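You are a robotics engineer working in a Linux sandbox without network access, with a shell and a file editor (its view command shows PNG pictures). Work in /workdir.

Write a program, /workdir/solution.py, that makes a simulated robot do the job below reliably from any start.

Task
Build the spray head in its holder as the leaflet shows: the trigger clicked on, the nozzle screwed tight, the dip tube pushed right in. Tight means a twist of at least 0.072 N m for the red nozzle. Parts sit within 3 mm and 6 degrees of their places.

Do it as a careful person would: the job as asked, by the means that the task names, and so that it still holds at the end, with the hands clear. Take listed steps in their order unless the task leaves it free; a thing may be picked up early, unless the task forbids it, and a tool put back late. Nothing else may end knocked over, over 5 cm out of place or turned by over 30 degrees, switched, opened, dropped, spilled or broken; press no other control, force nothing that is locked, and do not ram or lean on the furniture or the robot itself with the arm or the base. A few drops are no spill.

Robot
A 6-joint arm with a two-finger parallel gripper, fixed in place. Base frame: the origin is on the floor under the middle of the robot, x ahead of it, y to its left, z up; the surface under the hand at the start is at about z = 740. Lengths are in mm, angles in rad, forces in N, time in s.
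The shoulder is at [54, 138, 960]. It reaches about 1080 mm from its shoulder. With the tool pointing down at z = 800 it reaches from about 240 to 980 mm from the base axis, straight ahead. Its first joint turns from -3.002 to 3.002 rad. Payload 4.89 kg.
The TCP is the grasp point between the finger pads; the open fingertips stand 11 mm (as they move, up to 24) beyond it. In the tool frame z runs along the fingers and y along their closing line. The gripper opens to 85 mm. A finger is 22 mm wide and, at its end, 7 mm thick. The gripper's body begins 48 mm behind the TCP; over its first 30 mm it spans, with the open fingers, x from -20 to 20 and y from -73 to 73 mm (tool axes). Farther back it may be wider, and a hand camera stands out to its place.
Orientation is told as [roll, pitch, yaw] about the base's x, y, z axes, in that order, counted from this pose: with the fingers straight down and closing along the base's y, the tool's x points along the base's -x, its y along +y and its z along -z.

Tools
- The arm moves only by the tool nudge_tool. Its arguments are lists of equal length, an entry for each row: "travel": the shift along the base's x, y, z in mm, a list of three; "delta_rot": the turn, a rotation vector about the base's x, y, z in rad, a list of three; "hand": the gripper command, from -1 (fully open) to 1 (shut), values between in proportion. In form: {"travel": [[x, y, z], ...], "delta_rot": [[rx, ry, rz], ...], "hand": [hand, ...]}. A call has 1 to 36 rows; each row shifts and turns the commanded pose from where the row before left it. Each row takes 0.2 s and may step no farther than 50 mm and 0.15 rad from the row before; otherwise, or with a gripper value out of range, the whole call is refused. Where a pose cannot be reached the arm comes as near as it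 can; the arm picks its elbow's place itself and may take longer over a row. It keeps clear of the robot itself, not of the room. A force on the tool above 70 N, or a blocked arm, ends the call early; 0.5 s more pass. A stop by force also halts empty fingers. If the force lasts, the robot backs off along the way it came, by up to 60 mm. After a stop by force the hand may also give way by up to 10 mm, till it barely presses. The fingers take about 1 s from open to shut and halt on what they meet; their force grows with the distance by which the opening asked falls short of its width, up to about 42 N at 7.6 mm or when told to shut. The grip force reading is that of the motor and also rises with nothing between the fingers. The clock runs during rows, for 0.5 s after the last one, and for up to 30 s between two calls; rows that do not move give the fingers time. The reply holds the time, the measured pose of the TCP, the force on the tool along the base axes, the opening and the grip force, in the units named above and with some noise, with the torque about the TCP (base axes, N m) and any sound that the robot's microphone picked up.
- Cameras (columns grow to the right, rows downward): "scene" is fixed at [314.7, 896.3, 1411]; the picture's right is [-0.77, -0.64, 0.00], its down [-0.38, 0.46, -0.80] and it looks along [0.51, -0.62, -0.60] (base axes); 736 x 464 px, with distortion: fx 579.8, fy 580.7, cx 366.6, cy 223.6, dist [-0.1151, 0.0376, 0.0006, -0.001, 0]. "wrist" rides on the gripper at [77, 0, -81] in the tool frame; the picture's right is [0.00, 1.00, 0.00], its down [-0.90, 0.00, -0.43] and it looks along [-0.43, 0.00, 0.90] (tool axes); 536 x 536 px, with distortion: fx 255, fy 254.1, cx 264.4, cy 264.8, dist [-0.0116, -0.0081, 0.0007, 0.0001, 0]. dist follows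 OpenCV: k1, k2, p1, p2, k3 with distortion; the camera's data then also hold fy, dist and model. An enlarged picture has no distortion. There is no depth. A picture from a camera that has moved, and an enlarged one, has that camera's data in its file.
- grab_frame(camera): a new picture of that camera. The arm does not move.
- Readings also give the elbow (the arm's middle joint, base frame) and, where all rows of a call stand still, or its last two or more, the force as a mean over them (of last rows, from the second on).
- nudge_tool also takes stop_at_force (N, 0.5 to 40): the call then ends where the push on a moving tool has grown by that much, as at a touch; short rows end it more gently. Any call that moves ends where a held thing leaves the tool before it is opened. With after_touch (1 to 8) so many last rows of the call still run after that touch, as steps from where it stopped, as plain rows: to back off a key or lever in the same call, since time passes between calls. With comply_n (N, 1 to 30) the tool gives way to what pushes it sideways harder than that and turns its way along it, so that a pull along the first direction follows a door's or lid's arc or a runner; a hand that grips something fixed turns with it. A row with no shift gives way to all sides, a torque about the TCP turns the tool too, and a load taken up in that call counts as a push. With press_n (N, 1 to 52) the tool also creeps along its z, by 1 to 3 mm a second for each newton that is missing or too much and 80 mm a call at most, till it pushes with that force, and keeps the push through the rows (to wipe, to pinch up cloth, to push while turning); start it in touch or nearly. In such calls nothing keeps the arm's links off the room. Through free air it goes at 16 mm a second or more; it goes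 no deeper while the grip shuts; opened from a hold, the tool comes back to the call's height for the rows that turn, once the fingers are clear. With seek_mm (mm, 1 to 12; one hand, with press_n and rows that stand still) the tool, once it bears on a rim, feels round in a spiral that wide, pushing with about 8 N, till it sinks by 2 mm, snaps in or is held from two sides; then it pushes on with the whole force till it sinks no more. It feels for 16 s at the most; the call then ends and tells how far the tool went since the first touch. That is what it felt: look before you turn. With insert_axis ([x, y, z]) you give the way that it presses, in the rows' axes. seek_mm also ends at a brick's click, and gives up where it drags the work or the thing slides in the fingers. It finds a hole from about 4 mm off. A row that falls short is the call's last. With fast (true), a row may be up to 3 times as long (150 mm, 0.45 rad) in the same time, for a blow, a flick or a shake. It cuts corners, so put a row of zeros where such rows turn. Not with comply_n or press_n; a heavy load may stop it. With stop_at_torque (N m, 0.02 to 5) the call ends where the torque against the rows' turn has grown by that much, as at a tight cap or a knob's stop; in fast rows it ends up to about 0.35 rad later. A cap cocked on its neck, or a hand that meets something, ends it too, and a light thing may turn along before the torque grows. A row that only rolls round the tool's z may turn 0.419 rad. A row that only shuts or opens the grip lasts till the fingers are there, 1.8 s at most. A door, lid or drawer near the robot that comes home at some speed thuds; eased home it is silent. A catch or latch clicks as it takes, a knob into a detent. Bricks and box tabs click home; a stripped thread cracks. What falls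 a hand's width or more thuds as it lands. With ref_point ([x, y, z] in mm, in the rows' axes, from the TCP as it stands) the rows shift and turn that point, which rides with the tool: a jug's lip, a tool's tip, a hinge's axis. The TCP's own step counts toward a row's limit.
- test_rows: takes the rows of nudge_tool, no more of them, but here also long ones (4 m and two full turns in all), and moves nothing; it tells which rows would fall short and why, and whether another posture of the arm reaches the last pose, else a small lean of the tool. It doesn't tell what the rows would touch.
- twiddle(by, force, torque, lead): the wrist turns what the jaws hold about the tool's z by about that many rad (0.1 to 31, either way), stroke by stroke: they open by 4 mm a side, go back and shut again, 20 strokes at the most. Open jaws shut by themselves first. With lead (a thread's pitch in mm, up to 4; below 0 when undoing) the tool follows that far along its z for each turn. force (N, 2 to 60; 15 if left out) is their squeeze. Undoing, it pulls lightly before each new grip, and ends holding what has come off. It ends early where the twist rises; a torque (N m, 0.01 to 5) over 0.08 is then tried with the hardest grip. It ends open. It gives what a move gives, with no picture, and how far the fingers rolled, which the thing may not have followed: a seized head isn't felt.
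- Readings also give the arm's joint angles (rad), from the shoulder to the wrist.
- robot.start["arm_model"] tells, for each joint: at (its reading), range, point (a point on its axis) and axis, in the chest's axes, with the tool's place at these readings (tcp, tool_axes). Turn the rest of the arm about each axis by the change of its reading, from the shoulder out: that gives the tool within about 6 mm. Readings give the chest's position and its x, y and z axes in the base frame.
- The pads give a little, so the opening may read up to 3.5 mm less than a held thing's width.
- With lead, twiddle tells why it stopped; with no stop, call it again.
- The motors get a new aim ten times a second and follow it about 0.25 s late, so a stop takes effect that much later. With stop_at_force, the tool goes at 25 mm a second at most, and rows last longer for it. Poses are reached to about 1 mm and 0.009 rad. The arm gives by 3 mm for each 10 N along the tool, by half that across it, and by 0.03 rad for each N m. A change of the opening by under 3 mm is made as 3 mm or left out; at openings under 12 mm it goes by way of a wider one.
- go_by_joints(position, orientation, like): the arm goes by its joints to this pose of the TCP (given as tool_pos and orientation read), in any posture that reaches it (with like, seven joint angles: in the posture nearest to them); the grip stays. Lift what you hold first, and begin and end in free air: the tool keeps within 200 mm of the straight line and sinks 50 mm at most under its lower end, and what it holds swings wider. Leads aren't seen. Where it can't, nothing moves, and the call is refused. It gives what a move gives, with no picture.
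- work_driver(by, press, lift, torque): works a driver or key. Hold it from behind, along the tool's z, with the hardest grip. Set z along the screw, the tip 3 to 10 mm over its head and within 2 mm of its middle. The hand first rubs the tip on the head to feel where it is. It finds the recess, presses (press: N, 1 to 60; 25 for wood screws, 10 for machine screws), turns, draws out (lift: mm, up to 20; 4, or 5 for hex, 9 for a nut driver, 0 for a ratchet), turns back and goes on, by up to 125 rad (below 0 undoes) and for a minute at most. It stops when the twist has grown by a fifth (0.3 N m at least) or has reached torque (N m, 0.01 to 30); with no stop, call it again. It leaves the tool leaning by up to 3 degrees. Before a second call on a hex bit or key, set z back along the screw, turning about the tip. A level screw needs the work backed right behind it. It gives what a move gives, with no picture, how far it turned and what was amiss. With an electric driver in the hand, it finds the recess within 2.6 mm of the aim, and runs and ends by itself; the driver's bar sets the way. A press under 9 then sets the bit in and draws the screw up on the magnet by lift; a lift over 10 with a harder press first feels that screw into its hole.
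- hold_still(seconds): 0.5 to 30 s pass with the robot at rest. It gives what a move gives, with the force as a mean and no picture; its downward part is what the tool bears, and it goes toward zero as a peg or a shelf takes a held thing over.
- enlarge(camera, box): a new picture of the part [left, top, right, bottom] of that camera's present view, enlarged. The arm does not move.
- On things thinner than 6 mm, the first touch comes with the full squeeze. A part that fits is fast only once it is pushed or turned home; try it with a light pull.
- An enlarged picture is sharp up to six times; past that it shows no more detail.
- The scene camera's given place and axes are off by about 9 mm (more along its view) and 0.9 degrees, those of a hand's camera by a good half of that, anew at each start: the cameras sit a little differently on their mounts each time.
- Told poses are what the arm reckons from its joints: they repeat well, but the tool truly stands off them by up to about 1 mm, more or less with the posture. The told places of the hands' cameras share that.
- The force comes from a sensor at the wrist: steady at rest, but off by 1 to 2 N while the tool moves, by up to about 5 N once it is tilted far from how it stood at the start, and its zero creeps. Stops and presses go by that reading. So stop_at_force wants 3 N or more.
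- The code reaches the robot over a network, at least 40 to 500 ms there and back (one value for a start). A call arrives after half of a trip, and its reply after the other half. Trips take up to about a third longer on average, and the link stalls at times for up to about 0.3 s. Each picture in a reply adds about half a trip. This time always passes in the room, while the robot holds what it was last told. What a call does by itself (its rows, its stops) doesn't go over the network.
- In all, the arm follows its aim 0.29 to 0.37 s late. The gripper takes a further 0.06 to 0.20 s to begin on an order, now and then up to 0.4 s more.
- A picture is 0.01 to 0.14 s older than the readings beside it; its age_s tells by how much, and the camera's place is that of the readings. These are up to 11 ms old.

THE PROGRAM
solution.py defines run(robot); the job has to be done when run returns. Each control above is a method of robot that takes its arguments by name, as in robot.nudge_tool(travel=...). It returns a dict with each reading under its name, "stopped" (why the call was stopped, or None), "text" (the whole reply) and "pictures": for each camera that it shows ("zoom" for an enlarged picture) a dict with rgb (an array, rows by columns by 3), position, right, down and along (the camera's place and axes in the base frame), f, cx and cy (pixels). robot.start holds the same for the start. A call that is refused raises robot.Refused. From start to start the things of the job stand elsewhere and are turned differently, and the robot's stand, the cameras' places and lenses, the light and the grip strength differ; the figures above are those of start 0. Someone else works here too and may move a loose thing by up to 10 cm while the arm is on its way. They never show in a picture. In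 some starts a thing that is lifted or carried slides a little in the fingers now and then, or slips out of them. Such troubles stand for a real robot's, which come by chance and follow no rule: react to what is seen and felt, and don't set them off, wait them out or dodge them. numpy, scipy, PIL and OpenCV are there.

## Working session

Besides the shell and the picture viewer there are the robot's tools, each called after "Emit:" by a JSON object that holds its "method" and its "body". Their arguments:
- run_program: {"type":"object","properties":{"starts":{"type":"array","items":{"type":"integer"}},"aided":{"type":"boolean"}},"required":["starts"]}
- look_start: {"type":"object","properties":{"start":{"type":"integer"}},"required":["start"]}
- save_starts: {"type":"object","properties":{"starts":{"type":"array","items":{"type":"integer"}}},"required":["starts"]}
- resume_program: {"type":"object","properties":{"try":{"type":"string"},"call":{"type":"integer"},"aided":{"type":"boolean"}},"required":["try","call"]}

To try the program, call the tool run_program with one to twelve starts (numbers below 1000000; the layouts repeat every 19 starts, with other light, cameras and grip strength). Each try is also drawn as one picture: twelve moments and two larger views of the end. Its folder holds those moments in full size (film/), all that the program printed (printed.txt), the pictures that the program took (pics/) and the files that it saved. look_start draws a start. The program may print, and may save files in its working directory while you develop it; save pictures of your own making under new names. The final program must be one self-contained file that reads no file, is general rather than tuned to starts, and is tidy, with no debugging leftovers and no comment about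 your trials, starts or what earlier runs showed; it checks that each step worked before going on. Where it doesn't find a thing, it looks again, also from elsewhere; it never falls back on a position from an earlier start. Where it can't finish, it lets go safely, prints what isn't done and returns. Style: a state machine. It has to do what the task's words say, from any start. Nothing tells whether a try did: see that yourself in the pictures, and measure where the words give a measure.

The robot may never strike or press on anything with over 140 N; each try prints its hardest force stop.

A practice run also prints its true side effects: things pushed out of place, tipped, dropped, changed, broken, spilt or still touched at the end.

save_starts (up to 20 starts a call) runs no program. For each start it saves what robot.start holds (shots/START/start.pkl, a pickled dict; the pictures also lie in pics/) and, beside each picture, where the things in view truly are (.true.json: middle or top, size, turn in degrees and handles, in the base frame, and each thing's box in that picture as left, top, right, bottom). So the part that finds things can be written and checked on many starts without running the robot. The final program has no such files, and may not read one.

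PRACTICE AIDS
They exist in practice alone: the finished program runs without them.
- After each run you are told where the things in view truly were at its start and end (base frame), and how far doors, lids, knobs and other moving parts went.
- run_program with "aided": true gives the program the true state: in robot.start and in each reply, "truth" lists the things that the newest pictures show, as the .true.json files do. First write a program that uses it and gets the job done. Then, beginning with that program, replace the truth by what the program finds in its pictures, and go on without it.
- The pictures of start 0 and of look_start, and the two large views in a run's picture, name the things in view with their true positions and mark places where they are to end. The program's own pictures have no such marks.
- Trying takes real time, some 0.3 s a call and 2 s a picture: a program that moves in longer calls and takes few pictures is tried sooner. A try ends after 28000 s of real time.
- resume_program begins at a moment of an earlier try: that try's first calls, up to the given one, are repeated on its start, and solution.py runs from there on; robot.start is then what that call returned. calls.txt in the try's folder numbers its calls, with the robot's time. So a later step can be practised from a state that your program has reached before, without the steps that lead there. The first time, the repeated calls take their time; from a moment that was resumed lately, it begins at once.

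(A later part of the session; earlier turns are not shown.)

```bash
cd /workdir && cat src/c_world.py
```

```text
# ---------------------------------------------------------------- finding things by colour

# Redness and greenness (logarithmic), counted from the board's blue.
HUES = [("blue", -0.7, 0), ("board", 0, 0), ("grey", 0.29, 0), ("table", 0.58, 0.04), ("wood", 0.95, 0.08),
        ("orange", 1.5, 0.18), ("red", 1.45, -0.48), ("green", -0.5, 0.55), ("green", 0.05, 0.24)]

UPRIGHT, LYING, UPSIDE_DOWN = (turn(0, pitch, 0) for pitch in (0, np.pi / 2, np.pi))
ON_SIDE = [turn(np.pi / 2, 0, 0), turn(-np.pi / 2, 0, 0)]
ON_BELLY = turn(0, 0.367, 0)

# hues: a thing's colour, and that of its last solid if it differs; stances: how it can be put down;
# postures: how else it may be found; turns: how many headings are tried; score: the least match of its colour.
Kind = namedtuple("Kind", "hues stances postures turns is_round score")
KINDS = {
    "holder": Kind(["grey"], [UPRIGHT], [], 48, False, 0.4),
    "body": Kind(["grey", "green"], [UPRIGHT, turn(0, -np.pi / 2, 0)] + ON_SIDE, [], 36, False, 0.3),
    "trigger": Kind(["green"], [ON_BELLY, turn(0, np.pi + 0.2, 0)] + ON_SIDE, [UPRIGHT], 36, False, 0.3),
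    "tube": Kind(["grey"], [turn(0, np.pi / 2 - 0.026, 0)], [], 120, True, 0.3),
    "nozzle": Kind(["red"], [UPRIGHT, LYING], [UPSIDE_DOWN], 16, True, 0.4),
    "piston": Kind(["blue"], [UPRIGHT, LYING], [UPSIDE_DOWN], 16, True, 0.4),
    "pin": Kind(["orange"], [UPRIGHT, LYING], [], 16, True, 0.35),
    "spring": Kind(["grey"], [UPRIGHT, LYING], [], 16, True, 0.25),
}
PLAN = np.stack(np.mgrid[150:1300:4, -500:1100:4], -1).astype(float)


def log_colours(rgb):
    return np.log(cv2.GaussianBlur(rgb.astype(np.float32), (0, 0), 0.8) + 4)


def hue_masks(rgb, balance, hues):
    r, g, b = (log_colours(rgb) - balance).transpose(2, 0, 1)
    nearest = np.argmin([(r - b - red) ** 2 + (g - (r + b) / 2 - green) ** 2 for _, red, green in HUES], 0)
    return [np.float32([name == hue for name, _, _ in HUES])[nearest] for hue in hues]


def plan_points(z):
    return np.dstack([PLAN, np.full(PLAN.shape[:2], z)])


def match_plan(plan, patches, z):
    """Where on the plan a pattern of weighted rectangles fits best: pose and score."""
    best = Fit(None, -np.inf)
    for yaw in np.radians(np.arange(-30, 31, 2)):
        local = apply(turn(0, 0, -yaw), np.dstack([*np.mgrid[-360:361:4, -360:361:4], np.zeros((181, 181))]))
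        kernel = sum(weight * (abs(local[..., 0] - np.mean(x)) < np.ptp(x) / 2) * (abs(local[..., 1]) < half)
                     for x, half, weight in patches)
        scores = cv2.filter2D(plan, -1, kernel / kernel.clip(0).sum(), borderType=cv2.BORDER_CONSTANT)
        if scores.max() > best.support:
            best = Fit(placed((*PLAN.reshape(-1, 2)[scores.argmax()], z), yaw), scores.max())
    return best


def board_in_scene(picture):
    """The board's rough pose: the bluest rectangle of its size in the scene camera's picture."""
    points = apply(inv(camera_pose(picture)), plan_points(BOARD_Z).reshape(-1, 3))
    lens = np.array([[picture["f"], 0, picture["cx"]], [0, picture["fy"], picture["cy"]], [0, 0, 1]])
    pixels = cv2.projectPoints(points, np.zeros(3), np.zeros(3), lens, np.array(picture["dist"]))[0]
    logs = cv2.remap(log_colours(picture["rgb"]), pixels.reshape(PLAN.shape).astype(np.float32), None, cv2.INTER_LINEAR)
    seen, blueness = logs.all(2), logs[..., 2] - logs[..., 0]
    plan = seen * np.clip((blueness - np.median(blueness[seen]) - 0.25) * 10, -1, 1)
    return match_plan(plan, [((-134, 134), 309, 1)], BOARD_Z)


def match_silhouette(view, masks, shape, pose, zoom):
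    """Slides a silhouette over the masks (given at this zoom) to where it fits best nearby."""
    middle = apply(pose, shape.middle)
    scale = view.scale(middle) * zoom
    polygons, play = [p * zoom for p in view.outlines(shape, pose)], round(shape.radius * scale)
    gap, rim = play / 20, play / 20 + 3 * scale
    corner = np.floor(np.concatenate(polygons).min(0) - rim - 2)
    size = (np.concatenate(polygons).max(0) + rim + 3 - corner).astype(int)
    inside = paint(np.zeros(size[::-1], np.float32), [p - corner for p in polygons])
    depths = [norm(apply(pose, solid.mean(0)) - view.eye) for solid in shape.solids]
    before = paint(np.zeros_like(inside), [p - corner for p, depth in zip(polygons, depths) if depth < depths[-1]])
    last = paint(np.zeros_like(inside), [polygons[-1] - corner]) * (1 - before)
    ring, scores = grown(inside, rim) - grown(inside, gap), 0
    for mask, area in zip(masks, [inside - last, last] if len(masks) > 1 else [inside]):
        window = cv2.warpAffine(mask, np.c_[np.eye(2), play - corner], (size + 2 * play).tolist())
        scores += cv2.matchTemplate(window, area / inside.sum() - 1.5 * ring / ring.sum(), cv2.TM_CCORR)
    _, score, _, at = cv2.minMaxLoc(scores)
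    found = view.on_level(view.project(middle) + (np.array(at) - play) / zoom, middle[2])
    return Fit(shift(*(found - middle)) @ pose, score)


# ---------------------------------------------------------------- what stands where

class World:
    """The poses of the things, as last seen."""

    def __init__(self, board):
        self.poses = {"board": board}
        self.balance = np.zeros(3)
        self.mirages = []   # places where a closer look did not find a thing
        self.snags = []     # hand poses at which a grip failed
        self.riders = {}

    def put(self, name, pose):
        """Sets a thing's pose, and with it the poses of the parts built on it."""
        self.poses[name] = pose
        for rider, (base, relative) in self.riders.items():
            if base == name:
                self.put(rider, pose @ relative)

    def mount(self, name, base, pose):
        self.riders[name] = base, inv(self.poses[base]) @ pose
        self.put(name, pose)

    def forget(self, name):
        for lost in [name] + (list(self.riders) if name == "holder" else []):
            self.poses.pop(lost, None)

    def snags_at(self, hand):
        """How often a grip has failed at about this hand pose."""
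        return sum(norm((hand - snag)[:3, 3]) < 8 and norm((hand - snag)[:3, :3]) < 0.3 for snag in self.snags)

    def middle(self, name):
        return apply(self.poses[name], SHAPES[name].middle)

    def distance(self, a, b):
        """The gap between two things, seen from above."""
        first, second = (apply(self.poses[name], SHAPES[name].skin[::3])[:, :2] for name in (a, b))
        return cKDTree(first).query(second)[0].min()

    def beyond_board(self, points):
        return (abs(apply(inv(self.poses["board"]), points)[..., :2]) - (135, 310)).max(-1)

    def ground(self, points, overhang=0.0):
        return np.where(self.beyond_board(points) < overhang, BOARD_Z, TABLE_Z)

    def standing(self, name, stance, point):
        """The pose of a thing that rests in this stance with its middle over a point."""
        shape = SHAPES[name]
        pose = shift(point[0], point[1], 0) @ stance @ shift(*-shape.middle)
        return shift(0, 0, self.ground(point, shape.radius / 4) - apply(pose, shape.corners)[:, 2].min()) @ pose

    def grounded(self, view, name, pose):
        """A pose, slid along the line of sight until the thing rests on the board or the table."""
        shape = SHAPES[name]
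        middle = apply(pose, shape.middle)
        drop = apply(pose, shape.corners)[:, 2].min() - self.ground(middle, shape.radius / 4)
        return shift(*(view.on_level(view.project(middle), middle[2] - drop) - middle)) @ pose

    def height(self, name, pose):
        """How far a thing at this pose floats above the board or the table."""
        corners = apply(pose, SHAPES[name].corners)
        return (corners[:, 2] - self.ground(corners)).min()

    def unlikeliness(self, name, pose):
        height = self.height(name, pose)
        return 0.1 * max(0, -height - 1.5) + 0.01 * np.clip(height - 2.5, 0, 5)

    def learn_fixtures(self, views):
        """Takes the colour balance, the board's pose and the leaflet's from pictures of the whole workplace."""
        points = plan_points(BOARD_Z - 4)
        pixels = [view.project(points).astype(np.float32) for view in views]
        nearest = np.argmin([abs(p - view.size / 2).max(-1) for p, view in zip(pixels, views)], 0)
        layers = [cv2.remap(view.rgb, p, None, cv2.INTER_LINEAR) for p, view in zip(pixels, views)]
        mosaic = np.choose(nearest[..., None], layers)
        seen = mosaic.any(2)
        self.balance = np.median(log_colours(mosaic)[seen & (self.beyond_board(points) < -20)], 0)
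        blue, grey = hue_masks(mosaic, self.balance, ["board", "grey"])
        board = match_plan(seen * blue, [((-134, 134), 309, 1)], BOARD_Z)
        if board.support < 0.5:
            raise Setback("the board is not in view")
        leaflet = match_plan(seen * grey, [((0, 24), 210, 1), ((-24, 0), 210, -1)], TABLE_Z)
        for name, rough in (("board", board), ("leaflet", leaflet)):
            if rough.support > 0.4:
                shots = [(view, SHAPES[name]) for view in views]
                self.poses[name] = locate(shots, rough.pose, (12, 30, 0, 0, 0, 0.06)).pose

    def unsure(self, view, name):
        """The pixels where colour tells nothing about a thing, for they show the fingers or something like it."""
        hues, polygons = KINDS[name].hues, view.outlines(view.fingers, view.hand)
        for other, pose in self.poses.items():
            alike = "grey" in hues or other in KINDS and set(hues) & set(KINDS[other].hues)
            if other == "leaflet" or alike and other not in (name, "holder"):
                polygons += view.outlines(SHAPES[other], pose)[other == "board":]
        return view.covered(polygons, 2)

    def masks(self, view, name):
        """The pixels of a thing's colours that no other known thing accounts for."""
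        hues, scale = KINDS[name].hues, view.board_scale
        masks = hue_masks(view.rgb, self.balance, hues)
        grey = cv2.cvtColor(view.rgb, cv2.COLOR_RGB2GRAY)
        around = cv2.medianBlur(grey, 2 * round(min(16 * scale, 100)) + 1)
        if name == "spring":  # it mirrors its surroundings, but is dark between its coils
            masks = [np.maximum(masks[0], np.float32(0.5) * (grey < 0.7 * around))]
        sure = ~self.unsure(view, name)
        masks = [mask * sure for mask in masks]
        if hues[0] == "grey" and name != "holder" and "holder" in self.poses:  # what lies on it is brighter
            holder = view.covered(view.outlines(SHAPES["holder"], self.poses["holder"]), 2)
            if holder.any():
                masks[0][holder & (grey < 1.5 * np.minimum(around, 1.3 * np.median(grey[holder])))] = 0
        return masks

    def spot(self, view, name):
        """Rough poses at which the picture's colours look like this thing, the best first."""
        kind, shape, scale = KINDS[name], SHAPES[name], view.board_scale
        zoom = min(1, max(0.7, 25 / shape.radius) / scale)
        masks = [cv2.warpAffine(cv2.GaussianBlur(mask, (0, 0), 0.4 / zoom), np.eye(2, 3) * zoom,
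                                (view.size * zoom).astype(int).tolist()) for mask in self.masks(view, name)]
        thickness = np.ptp(shape.corners, axis=0).min() * scale * zoom
        density = cv2.GaussianBlur(masks[-1], (0, 0), 0.3 * thickness)
        peaks = (density >= grown(density, thickness)) & (density > kind.score)
        found, tried = [], []
        for peak in cv2.connectedComponentsWithStats(peaks.astype(np.uint8))[3][1:] / zoom:
            point = view.on_level(peak, BOARD_Z + 8)
            if (self.beyond_board(point) > 160 or not view.shows(peak, 5 * scale)
                    or any(norm(point - other) < shape.radius / 2 for other in tried)):
                continue
            tried.append(point)
            for stance in kind.stances + kind.postures:
                turns = 1 if kind.is_round and abs(stance[2, 2]) > 0.9 else kind.turns
                fits = [match_silhouette(view, masks, shape, self.standing(name, turn(0, 0, yaw) @ stance, point), zoom)
                        for yaw in np.arange(turns) * 2 * np.pi / turns]
                found += [Fit(self.grounded(view, name, fit.pose), fit.support) for k, fit in enumerate(fits)
                          if fit.support >= max(fits[k - 1].support, fits[(k + 1) % turns].support, kind.score)]
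        return found

    @staticmethod
    def settle(name, views, rough):
        """Fits a thing's edges, from a rough pose, in those pictures that show it."""
        shape = SHAPES[name]
        shots = [(view, shape) for view in views if view.shows(view.project(apply(rough, shape.corners))).mean() > 0.2]
        if not shots:
            return Fit(rough, 0.0)
        stereo = max(norm(view.eye - shots[0][0].eye) for view, _ in shots) > 50
        depth, tilt = (12, 0.17) if stereo and name in ("trigger", "tube") else (0, 0)
        reach = 3 + shape.radius / 15
        return locate(shots, rough, (reach, reach, depth, tilt, tilt, 2 * np.pi / KINDS[name].turns), 24)

    def examine(self, name, views, point):
        """The fit of a thing near a point in close pictures from several sides, however it may lie."""
        kind, shape, shots = KINDS[name], SHAPES[name], [(view, SHAPES[name]) for view in views]
        rough = sorted(self.spot(views[0], name), key=lambda fit: -fit.support)
        rough = [fit.pose for fit in rough if norm(apply(fit.pose, shape.middle) - point) < 20][:3]
        fits = [self.settle(name, views, pose) for pose in rough + [self.poses[name]]]
        if name == "holder":
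            return best_fit(fits)
        blobs = [Blob(view, sum(self.masks(view, name)), self.unsure(view, name), point) for view in views]
        poses = carve(blobs, shape, point, kind.stances + kind.postures, kind.is_round)[:5]
        poses += [fit.pose for fit in sorted(fits, key=lambda fit: -fit.support)[:2]]
        fits = [locate(shots, pose, (2, 2, 3, 0.1, 0.1, 0.1), 8) for pose in poses]
        lengths = np.array([sum(len(view.edges(shape, fit.pose, 450)[0]) for view in views) for fit in fits]) + 1
        rated = [(fit.support - 0.35) * length / lengths.mean() - self.unlikeliness(name, fit.pose)
                 - 0.7 * np.mean([blob.misfit(apply(fit.pose, shape.landmarks)) for blob in blobs])
                 for fit, length in zip(fits, lengths)]
        dbg('  examine', [f"{r:.2f}({f.support:.2f}/{f.pose[2, 2]:.1f}/{self.height(name, f.pose):.0f})" for r, f in zip(rated, fits)])  #DBG
        best = fits[np.argmax(rated)]
        return Fit(self.levelled(name, shots, best.pose), best.support)

    def scan(self, views, names):
        """Looks for these things, and forgets those that have gone from where the pictures show."""
        for name in names:
            rough = sorted((fit for view in views for fit in self.spot(view, name)),
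                           key=lambda fit: self.doubt(name, fit.pose) - fit.support)[:5]
            fits = [self.settle(name, views, fit.pose) for fit in rough]
            least = 0.35 if "grey" in KINDS[name].hues else 0.15
            rated = [(fit.support + first.support - self.doubt(name, fit.pose), k)
                     for k, (fit, first) in enumerate(zip(fits, rough)) if fit.support > least]
            dbg('  scan', name, [f"{a.support:.2f}+{b.support:.2f}@{apply(b.pose, SHAPES[name].middle)[:2].round()}" for a, b in zip(rough, fits)], tr(name))  #DBG
            if rated:
                self.put(name, fits[max(rated)[1]].pose)
            elif name in self.poses:
                corners = apply(self.poses[name], SHAPES[name].corners)
                if any(view.shows(view.project(corners)).all() for view in views):
                    self.forget(name)

    def doubt(self, name, pose):
        """Grows with the distance from the board, and each time that a closer look found no such thing there."""
        middle = apply(pose, SHAPES[name].middle)
        misses = sum(other == name and norm((middle - point)[:2]) < 20 for other, point in self.mirages)
        return 0.3 * misses + 0.005 * np.clip(self.beyond_board(middle) - 25, 0, 80)

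    def recheck(self, view, name):
        """Makes sure that a thing is still in its place, or looks for it in the same picture."""
        pose, shape = self.poses[name], SHAPES[name]
        inside = view.covered(view.outlines(shape, pose), 0)
        if (sum(self.masks(view, name)) * inside).sum() < 0.9 * KINDS[name].score * inside.sum() \
                or self.settle(name, [view], pose).support < 0.55:
            self.scan([view], [name])

    def presence(self, shots, name, pose):
        """How surely these shots show a thing at this pose, by its colour and by its edges: from 0 to 1."""
        colours, edges = [], []
        for view, shape in shots:
            skin = apply(pose, shape.skin)
            u, v = view.project(skin[view.sees(skin)]).round().astype(int).T
            colours += list(sum(hue_masks(view.rgb, self.balance, KINDS[name].hues))[v, u])
            _, pixels, normals = view.edges(shape, pose, 300)
            u, v = pixels.round().astype(int).T
            edges += list(view.edge_strength(2)[direction_bins(normals), v, u] / 255)
        return min(sum(values) / max(len(values), 20) for values in (colours, edges))

    def levelled(self, name, shots, pose):
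        """A pose, put exactly into the stance that it is close to, and onto the ground if it is close to that."""
        kind = KINDS[name]
        for stance in kind.stances + kind.postures if name not in ("trigger", "tube") else []:
            if kind.is_round:
                target = unit(pose[:3, 2] * (1, 1, 0) + 1e-9) if stance is LYING else stance[:3, 2]
                now = pose[:3, 2]
            else:
                target, now = UP, pose[:3, :3] @ stance[2, :3]
            if angle_between(now, target) < (0.17 if name == "spring" else 0.06):
                pose = nudged(pose, apply(pose, SHAPES[name].middle), np.r_[0, 0, 0, np.cross(now, target)])
                height = self.height(name, pose)
                if abs(height) > 3.5:
                    return refine(shots, pose, (2, 2, 2, 0, 0, 0.05)).pose
                return refine(shots, raised(pose, -height), (2, 2, 0, 0, 0, 0.05)).pose
        return pose
```

```bash
cd /workdir && python3 - <<'E'
import cv2,numpy as np
d='runs/030_start96/'
fs=['ov016_118_handspring.jpg','ov017_121_handspring.jpg','ov019_124_handspring.jpg','ov021_127_handspring.jpg','ov023_135_handspring.jpg','ov035_206_handspring.jpg']
ims=[cv2.resize(cv2.imread(d+f),(500,500)) for f in fs]
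cv2.imwrite('/tmp/a.png',np.vstack([np.hstack(ims[:3]),np.hstack(ims[3:])]))
E
cat dev/lg.py; python3 dev/lg.py 030_start96 116 135 spring | cut -c1-220
```

```text
#!/usr/bin/env python3
"""lg.py RUN a b [name...]: the calls a..b"""
import sys,pickle,glob,numpy as np
np.set_printoptions(precision=1,suppress=True,linewidth=200)
d=glob.glob(f'/workdir/runs/{sys.argv[1]}')[0]
L=pickle.load(open(d+'/log.pkl','rb')); off=min(pickle.load(open(d+'/states.pkl','rb')))
for n in range(int(sys.argv[2]),int(sys.argv[3])+1):
    if n-off>=len(L): break
    name,k,r=L[n-off]
    tr=[f"{t['name'].split()[-1]}{t['centre']} y{t['yaw']} t{t['tilt']}" for t in r.get('truth') or [] if t['name'].split()[-1] in sys.argv[4:]]
    if name=='nudge_tool': print(n,'rows',len(k['travel']),np.sum(k['travel'],0),'h%.2f'%k['hand'][0],'F' if 'stop_at_force' in k else '','->',r['tool_pos'],r['wrist_force'],'w',r['width'],r.get('heard') or '',(r['stopped'] or '')[:45],*tr)
    else: print(n,name,r.get('width',''),*tr)
116 rows 1 [0. 0. 0.] h1.00  -> [591.9, 57.1, 780.1] [-0.3, -0.4, 0.2] w 12.1   spring[591.0, 58.0, 757.0] y-149.0 t3
117 rows 6 [ 0.  0. 25.] h1.00 F -> [592.4, 57.4, 804.9] [-0.2, -0.6, -0.6] w 12.1   spring[591.0, 58.0, 782.0] y-149.0 t3
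118 enlarge  spring[591.0, 58.0, 782.0] y-149.0 t3
119 rows 21 [ 26.3 200.4  75.7] h1.00  -> [618.1, 258.4, 881.2] [-0.2, -0.7, -0.1] w 12.1   spring[617.0, 259.0, 858.0] y-177.0 t3
120 rows 10 [  0.  -0. -25.] h1.00 F -> [618.1, 257.5, 855.7] [0.2, -0.6, 0.2] w 12.1   spring[617.0, 258.0, 833.0] y-177.0 t3
121 enlarge  spring[617.0, 258.0, 833.0] y-177.0 t3
122 enlarge  spring[617.0, 258.0, 833.0] y-177.0 t3
123 rows 2 [-0.8 -1.6 -0.1] h1.00  -> [617.2, 256.0, 855.8] [0.3, -0.5, -0.3] w 12.1   spring[617.0, 257.0, 833.0] y-177.0 t3
124 enlarge  spring[617.0, 257.0, 833.0] y-177.0 t3
125 enlarge  spring[617.0, 257.0, 833.0] y-177.0 t3
126 rows 2 [ 0.9 -1.1  0. ] h1.00  -> [618.3, 255.4, 855.6] [-0.2, -0.4, -0.2] w 12.1   spring[618.0, 257.0, 833.0] y-177.0 t3
127 enlarge  spring[618.0, 257.0, 833.0] y-177.0 t3
128 enlarge  spring[618.0, 257.0, 833.0] y-177.0 t3
129 rows 2 [ 1.5 -1.2 -4.5] h1.00  -> [619.6, 253.7, 851.5] [0.0, -0.7, -0.3] w 12.1   spring[619.0, 255.0, 829.0] y-177.0 t4
130 rows 2 [0.  0.1 0.1] h1.00  -> [619.6, 253.7, 851.6] [0.0, -0.8, -0.2] w 12.1   spring[619.0, 255.0, 829.0] y-177.0 t4
131 rows 16 [  0.1   0.  -14.4] h1.00 F -> [619.4, 253.9, 841.6] [-0.3, -0.7, -0.1] w 12.1  stopped in row 15: the force on the tool chan spring[619.0, 255.0, 819.0] y-177.0 t4
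132 rows 1 [ 0.   0.  -1.3] h1.00  -> [619.4, 253.9, 841.5] [-0.6, -0.7, 2.0] w 12.1   spring[619.0, 255.0, 819.0] y-177.0 t4
133 rows 1 [0.  0.  1.2] h1.00  -> [619.3, 253.8, 841.6] [-0.3, -0.8, 0.1] w 12.1   spring[619.0, 255.0, 819.0] y-177.0 t4
134 rows 3 [-0.1  0.1  4.8] h1.00  -> [619.6, 253.8, 845.8] [-0.3, -1.0, -0.4] w 12.1   spring[619.0, 255.0, 823.0] y-177.0 t4
135 enlarge  spring[619.0, 255.0, 823.0] y-177.0 t4
```

View /tmp/a.png

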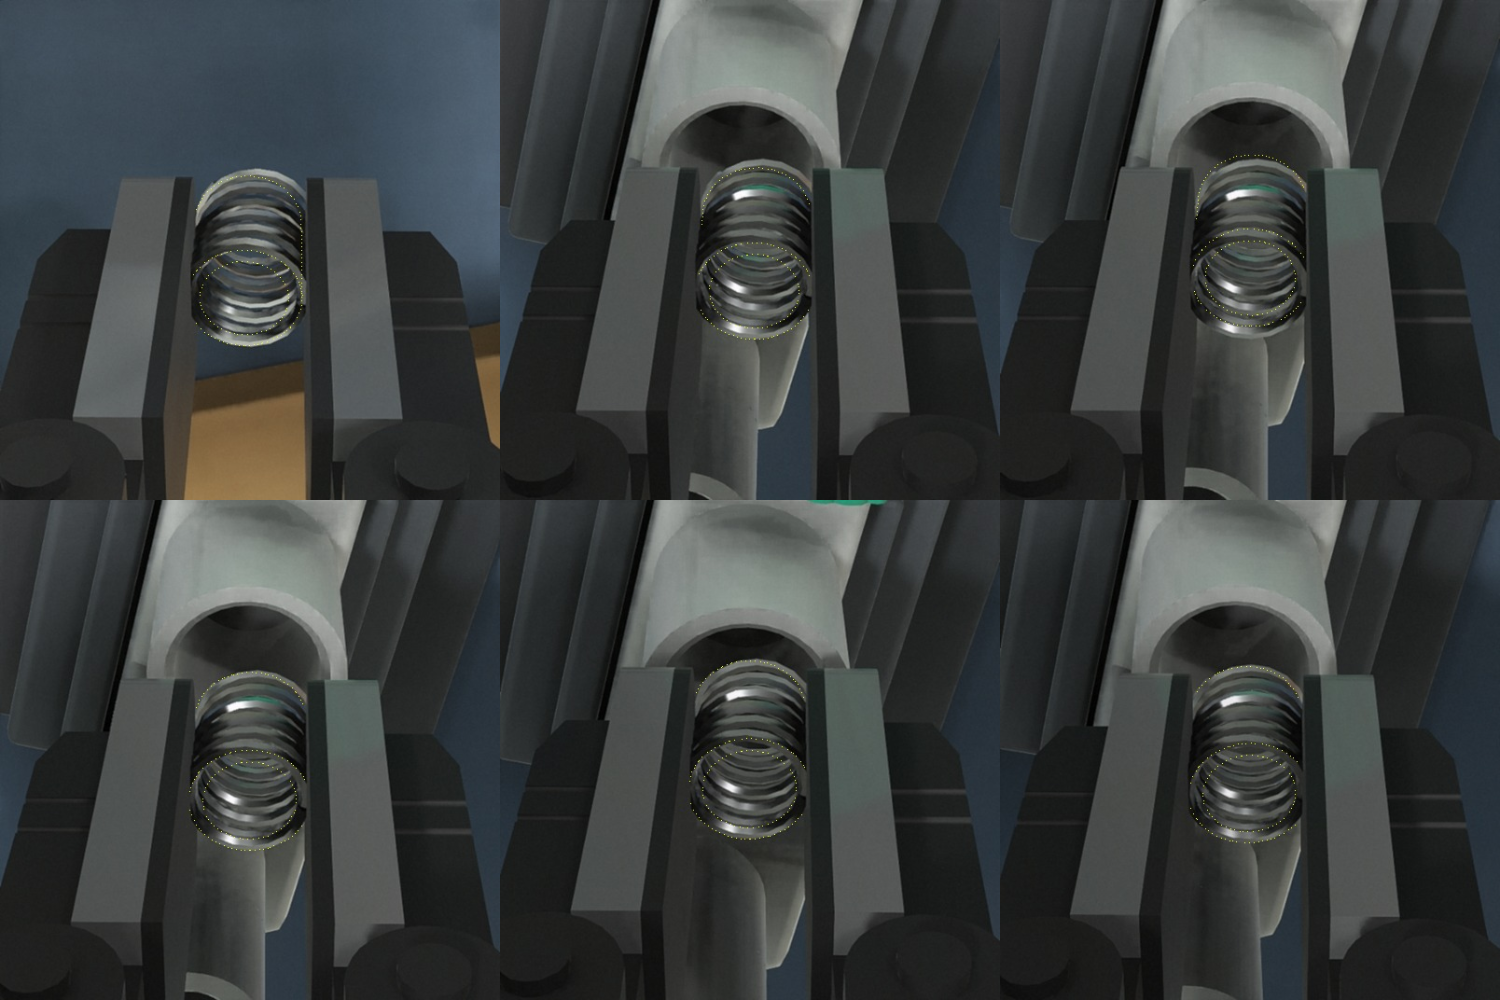

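```bash
cd /workdir && cat src/b_fit.py; cat dev/t_hand2.py
```

```text
# ---------------------------------------------------------------- pictures and outline fitting

CAMERA_ON_HAND = shift(77, 0, -80.6) @ turn(0, -np.arcsin(0.4302), 0) @ turn(0, 0, np.pi / 2)
Fit = namedtuple("Fit", "pose support")


def camera_pose(picture):
    u, _, vt = np.linalg.svd(np.array([picture["right"], picture["down"], picture["along"]]).T)
    T = shift(*picture["position"])
    T[:3, :3] = u @ vt
    return T


def paint(canvas, polygons):
    for polygon in polygons:
        cv2.fillConvexPoly(canvas, np.round(polygon * 16).astype(np.int32), 1, shift=4)
    return canvas


def grown(mask, pixels):
    size = 2 * round(pixels) + 1
    return cv2.dilate(mask, cv2.getStructuringElement(cv2.MORPH_ELLIPSE, (size, size)))


class View:
    """An enlarged picture of the wrist camera, which sits at mount in the hand's frame."""

    def __init__(self, picture, mount, width):
        self.hand = camera_pose(picture) @ inv(CAMERA_ON_HAND)
        self.camera = self.hand @ mount
        self.eye = self.camera[:3, 3]
        self.rgb = np.asarray(picture["rgb"])
        self.f, self.centre = picture["f"], np.array([picture["cx"], picture["cy"]])
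        self.size = np.array(self.rgb.shape[1::-1])
        self.tones = cv2.GaussianBlur(np.sqrt(self.rgb.astype(np.float32) + 4), (0, 0), 0.9)
        self.fingers = fingers(width)
        self.blockers = [(self.fingers, self.hand)]
        self.focus = None
        self.strengths = {}

    def in_frame(self, frame):
        """The same picture, with this frame in place of the base frame."""
        view, back = copy(self), inv(frame)
        view.hand, view.camera, view.eye = back @ self.hand, back @ self.camera, apply(back, self.eye)
        view.blockers = [(shape, back @ pose) for shape, pose in self.blockers]
        return view

    def project(self, points):
        q = (np.asarray(points) - self.eye) @ self.camera[:3, :3]
        return self.centre + self.f * q[..., :2] / np.maximum(q[..., 2:], 1)

    def shows(self, pixels, border=3):
        return ((pixels > border) & (pixels < self.size - 1 - border)).all(-1)

    def sees(self, points):
        """Which points are in the picture with none of the blockers in front of them."""
        seen = self.shows(self.project(points))
        for other, where in self.blockers:
            seen[seen] = ~other.hides(apply(inv(where), points[seen]), apply(inv(where), self.eye), 0.15)
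        return seen

    def on_level(self, pixels, z):
        """The points at height z that these pixels show."""
        flat = (np.asarray(pixels, float) - self.centre) / self.f
        rays = flat @ self.camera[:3, :2].T + self.camera[:3, 2]
        return self.eye + rays * (z - self.eye[2]) / rays[..., 2:]

    def scale(self, point):
        """Pixels per mm at a point."""
        return self.f / ((point - self.eye) @ self.camera[:3, 2])

    @property
    def board_scale(self):
        return self.scale(self.on_level(self.size / 2, BOARD_Z))

    def covered(self, polygons, margin):
        """Which pixels lie in these polygons, or within a margin (mm) of them."""
        return grown(paint(np.zeros(self.size[::-1], np.uint8), polygons), margin * self.board_scale) > 0

    def outlines(self, shape, pose):
        """The solids of a shape as polygons in the picture."""
        return [cv2.convexHull(self.project(apply(pose, solid)).clip(-2e4, 2e4).astype(np.float32))[:, 0]
                for solid in shape.solids]

    def edges(self, shape, pose, count):
        """About count visible edge points of a shape (within the focus): places, pixels and normals in the picture."""
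        samples = []
        for middle, radius in [self.focus] if self.focus else [(shape.middle, shape.radius)] + shape.ends:
            step = max(14 * radius / count, 3 / self.scale(apply(pose, middle)))
            points, along = shape.edges(apply(inv(pose), self.eye), step)
            samples.append(np.c_[points, along][norm(points - middle, axis=1) <= radius])
        samples = np.concatenate(samples)
        points, along = apply(pose, samples[:, :3]), samples[:, 3:] @ pose[:3, :3].T
        pixels, keep = self.project(points), self.sees(points)
        normals = unit(self.project(points + 0.01 * along) - pixels + 1e-9)[:, ::-1] * (1, -1)
        return points[keep], pixels[keep], normals[keep]

    def edge_strength(self, blur):
        """Edge strength (0 to 255) for each of eight directions, spread over blur pixels."""
        if blur in self.strengths:
            return self.strengths[blur]
        smooth = cv2.GaussianBlur(self.tones, (0, 0), max(0.5, blur / 2))
        gx, gy = (cv2.Sobel(smooth, -1, *order, scale=max(1, blur / 2) / 4) for order in ((1, 0), (0, 1)))
        xx, xy, yy = (gx * gx).sum(2), (gx * gy).sum(2), (gy * gy).sum(2)
        maps = []
        for a in np.arange(8) * np.pi / 8:
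            c, s = np.float32([np.cos(a), np.sin(a)])
            across, lengthwise = c * c * xx + 2 * c * s * xy + s * s * yy, s * s * xx - 2 * c * s * xy + c * c * yy
            g = np.sqrt(np.maximum(across - 2 * lengthwise, 0))
            maps.append(np.uint8(cv2.GaussianBlur(255 * g / (g + 0.35), (0, 0), max(0.5, blur / 3))))
        self.strengths[blur] = np.array(maps)
        return self.strengths[blur]

    def nearest_edges(self, pixels, normals, reach):
        """For each pixel: the offset along its normal to the likeliest edge, and that edge's weight."""
        steps = np.arange(-reach - 1.5, reach + 1.6, 0.5)
        profile = 0
        for side in (-1.5, 0, 1.5):
            line = (pixels + side * normals[:, ::-1] * (1, -1))[:, None] + steps[:, None] * normals[:, None]
            profile = profile + cv2.remap(self.tones, line.astype(np.float32), None, cv2.INTER_CUBIC,
                                          borderMode=cv2.BORDER_REPLICATE) / 3
        slope = norm(profile[:, 2:] - profile[:, :-2], axis=2)
        before, here, after, steps = slope[:, :-2], slope[:, 1:-1], slope[:, 2:], steps[2:-2]
        peak = (here >= before) & (here > after)
        best = np.where(peak, np.minimum(here, 0.8) * np.exp(-0.5 * (steps / (0.6 * reach)) ** 2), 0).argmax(1)
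        before, here, after, peak = (m[np.arange(len(best)), best] for m in (before, here, after, peak))
        offset = steps[best] + peak * 0.25 * (before - after) / np.minimum(before - 2 * here + after, -1e-6)
        return offset, peak * np.clip((here - 0.07) / 0.25, 0, 1)


def direction_bins(normals):
    return np.round(np.arctan2(normals[:, 1], normals[:, 0]) * 8 / np.pi).astype(int) % 8


def nudged(pose, pivot, change):
    return shift(*(pivot + change[:3])) @ turn(*change[3:]) @ shift(*-pivot) @ pose


def pixel_motion(view, points, pivot):
    """How the pixels of points move with each of the six pose changes: (n, 2, 6)."""
    moves = [np.broadcast_to(axis, points.shape) for axis in np.eye(3)]
    moves += [np.cross(axis, points - pivot) for axis in np.eye(3)]
    return np.stack([view.project(points + 1e-3 * m) - view.project(points) for m in moves], -1) * 1e3


def search(shots, pose, spread, rounds=3):
    """The pose, within about spread (three shifts, three turns), whose edges match the pictures best."""
    spread, random = np.array(spread, float), np.random.default_rng(0)
    for _ in range(rounds):
        pivot = apply(pose, shots[0][1].middle)
        changes = np.r_[np.zeros((1, 6)), random.uniform(-1, 1, (3000, 6)) * spread]
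        scores = np.zeros(len(changes))
        for view, shape in shots:
            points, pixels, normals = view.edges(shape, pose, 160)
            if len(points) == 0:
                continue
            maps = view.edge_strength(int(np.clip(spread[:3].max() * view.scale(pivot) / 6 + 0.5, 1, 10)))
            moved = np.round(pixels[..., None] + pixel_motion(view, points, pivot) @ changes.T).astype(int)
            u, v = moved[:, 0].clip(0, view.size[0] - 1), moved[:, 1].clip(0, view.size[1] - 1)
            scores += maps[direction_bins(normals)[:, None], v, u].sum(0)
        pose = nudged(pose, pivot, changes[scores.argmax()])
        spread = spread * 0.4
    return pose


def refine(shots, pose, spread, reaches=(7, 5, 3, 2.5), count=450):
    """Least-squares fit of the edges, held to the first pose by spread; support is the share that match."""
    stiffness = np.diag(1 / np.maximum(spread, 1e-5) ** 2) * 30
    total, support = np.zeros(6), 0.0
    for reach in reaches:
        pivot, rows = apply(pose, shots[0][1].middle), []
        for view, shape in shots:
            points, pixels, normals = view.edges(shape, pose, count)
            if len(points):
                slopes = (pixel_motion(view, points, pivot) * normals[..., None]).sum(1)
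                rows.append(np.c_[(slopes, *view.nearest_edges(pixels, normals, reach))])
        if not rows:
            return Fit(pose, 0.0)
        rows = np.concatenate(rows)
        slopes, offsets, weights, change = rows[:, :6], rows[:, 6], rows[:, 7], np.zeros(6)
        for width in np.array([0.8, 0.5, 0.4, 0.3, 0.3, 0.3]) * reach:
            robust = weights / (1 + ((offsets - slopes @ change) / width) ** 2)
            change = np.linalg.solve(slopes.T * robust @ slopes + stiffness,
                                     slopes.T * robust @ offsets - stiffness @ total)
        pose, total = nudged(pose, pivot, change), total + change
        support = np.mean(np.minimum(2 * weights, 1) * (abs(offsets - slopes @ change) < 1.5))
    return Fit(pose, support)


def locate(shots, pose, spread, lengthwise=0):
    """Search, then refine. shots are (view, shape) pairs that share the pose.

    A long thing is also tried farther along itself, by up to lengthwise.
    """
    fit = refine(shots, search(shots, pose, spread), spread)
    if not (lengthwise and shots[0][1].ends):
        return fit
    slid = best_fit(refine(shots, fit.pose @ shift(0, 0, along), np.zeros(6), (3,), 150)
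                    for along in range(-lengthwise, lengthwise + 1, 2))
    return best_fit([fit, locate(shots, slid.pose, np.minimum(spread, (2, 2, 2, 0.03, 0.03, 0.02)))])


def best_fit(fits):
    return max(fits, key=lambda fit: fit.support)


class Blob:
    """The patch of a mask that lies nearest to a point's place in a picture. It may go on into the unsure pixels."""

    COMPASS = np.array([np.cos(np.arange(8) * np.pi / 4), np.sin(np.arange(8) * np.pi / 4)])

    def __init__(self, view, mask, unsure, point):
        self.view, self.scale = view, view.scale(point)
        solid = 1 - grown(np.uint8(mask < 0.6), 0.25 * self.scale)
        solid = 1 - grown(1 - grown(solid, 2 * self.scale), 1.6 * self.scale)
        distance = cv2.distanceTransform(1 - solid, cv2.DIST_L2, 3).clip(0, view.size.max()) / self.scale
        self.outside = np.sqrt(np.where(unsure, distance.clip(0, 1), distance) + 1) - 1
        self.outside[[0, -1]] = self.outside[:, [0, -1]] = 1
        count, labels, stats, middles = cv2.connectedComponentsWithStats(solid)
        weights = stats[:, 4] / (norm(middles - view.project(point), axis=1) + 10 * self.scale) ** 2
        pixels = np.argwhere(labels == 1 + weights[1:].argmax())[:, ::-1] if count > 1 else view.size[None] / 2
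        self.extents = (pixels @ self.COMPASS).max(0)

    def misfit(self, points):
        """How far sets of points stick out of the mask, and how much of the patch they leave unfilled."""
        pixels = self.view.project(points)
        u, v = np.moveaxis(pixels.clip(0, self.view.size - 1).astype(int), -1, 0)
        unfilled = (self.extents - (pixels @ self.COMPASS).max(-2)).clip(0) / self.scale
        return self.outside[v, u].mean(-1) + 0.25 * (np.sqrt(unfilled + 1) - 1).mean(-1)


def carve(blobs, shape, point, stances, is_round):
    """Poses near a point, in any attitude, at which a shape matches the blobs; the best first, and no two alike."""
    random, skin = np.random.default_rng(0), shape.landmarks - shape.middle

    def misfit(middles, turns):
        points = middles[:, None] + skin @ turns.transpose(0, 2, 1)
        return sum(blob.misfit(points) for blob in blobs) + 0.05 * (TABLE_Z - points[..., 2].min(1)).clip(0)

    middles = point + random.uniform(-1, 1, (6000, 3)) * (8 + shape.radius / 4)
    turns = Rotation.from_quat(random.normal(size=(6000, 4))).as_matrix()
    turns[::2] = Rotation.from_rotvec(random.uniform(-np.pi, np.pi, (3000, 1)) * UP).as_matrix()
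    turns[::2] = turns[::2] @ random.choice(stances, 3000)[:, :3, :3]
    misfits = misfit(middles, turns)
    for spread, count in zip(0.4 * 0.84 ** np.arange(20), [120, 120, 90, 90, 60, 60] + [35] * 14):
        best, size = np.argsort(misfits)[:count], 30 * count
        changes = random.normal(0, spread, (size, 6)) * random.random((size, 1)) * (np.arange(size) % 30 > 0)[:, None]
        middles = middles[best].repeat(30, 0) + changes[:, :3] * (10 + shape.radius / 2)
        turns = Rotation.from_rotvec(changes[:, 3:]).as_matrix() @ turns[best].repeat(30, 0)
        misfits = misfit(middles, turns)
        best = misfits.reshape(count, 30).argmin(1) + 30 * np.arange(count)
        middles, turns, misfits = middles[best], turns[best], misfits[best]
    poses, axes = [], slice(2 * is_round, 3)
    for k in np.argsort(misfits):
        pose = np.r_[np.c_[turns[k], middles[k] - turns[k] @ shape.middle], [(0, 0, 0, 1)]]
        if all(norm((pose - other)[:3, axes]) > 0.4 or norm(apply(pose - other, shape.middle)) > 5 for other in poses):
            poses.append(pose)
    return poses
import sys,time,re; sys.path.insert(0,'/workdir/dev')
from ld2 import *
ns=full(); globals().update(ns); ns['dbg']=lambda *a:None; ns['dov']=lambda *a:None
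np.set_printoptions(precision=2,suppress=True,linewidth=220)
part=sys.argv[1]
for d in sorted(sum([glob.glob(f'/workdir/runs/{a}*') for a in sys.argv[2:]],[])):
    T=Try(ns,os.path.basename(d))
    ss=[n for n in sorted(T.S) if pickle.loads(T.S[n])[0]=='carry' and T.job(n).step.part==part]
    if not ss: continue
    n=ss[-1]; out=[]
    for m in (1.2,):
        ns['fingers']=lambda width: Shape([solid for box in hand_boxes(width-m, width)[:4] for solid in mirrored(block(*box.reshape(3, 2)))])
        job=T.job(n); k=[n]
        def look(p,r):
            k[0]+=1
            while T.L[k[0]-T.off][0]!='enlarge': k[0]+=1
            return T.view(k[0])
        job.arm.look=look; sup=[]
        ns['dbg']=lambda *a: sup.append(a[2])
        try: job.check_in_hand(); job.check_in_hand()
        except Setback: pass
        h=job.held; tip=apply(h,(0,0,0)) if part=='tube' else apply(h,SHAPES[part].middle)
        out.append(f"y{tip[1]:5.2f} yaw{rotvec(h@job.hold.grasp.hand)[2]:6.3f} s{max(sup[-2:]):.2f}")
    print(os.path.basename(d),' | '.join(out),flush=True)
```

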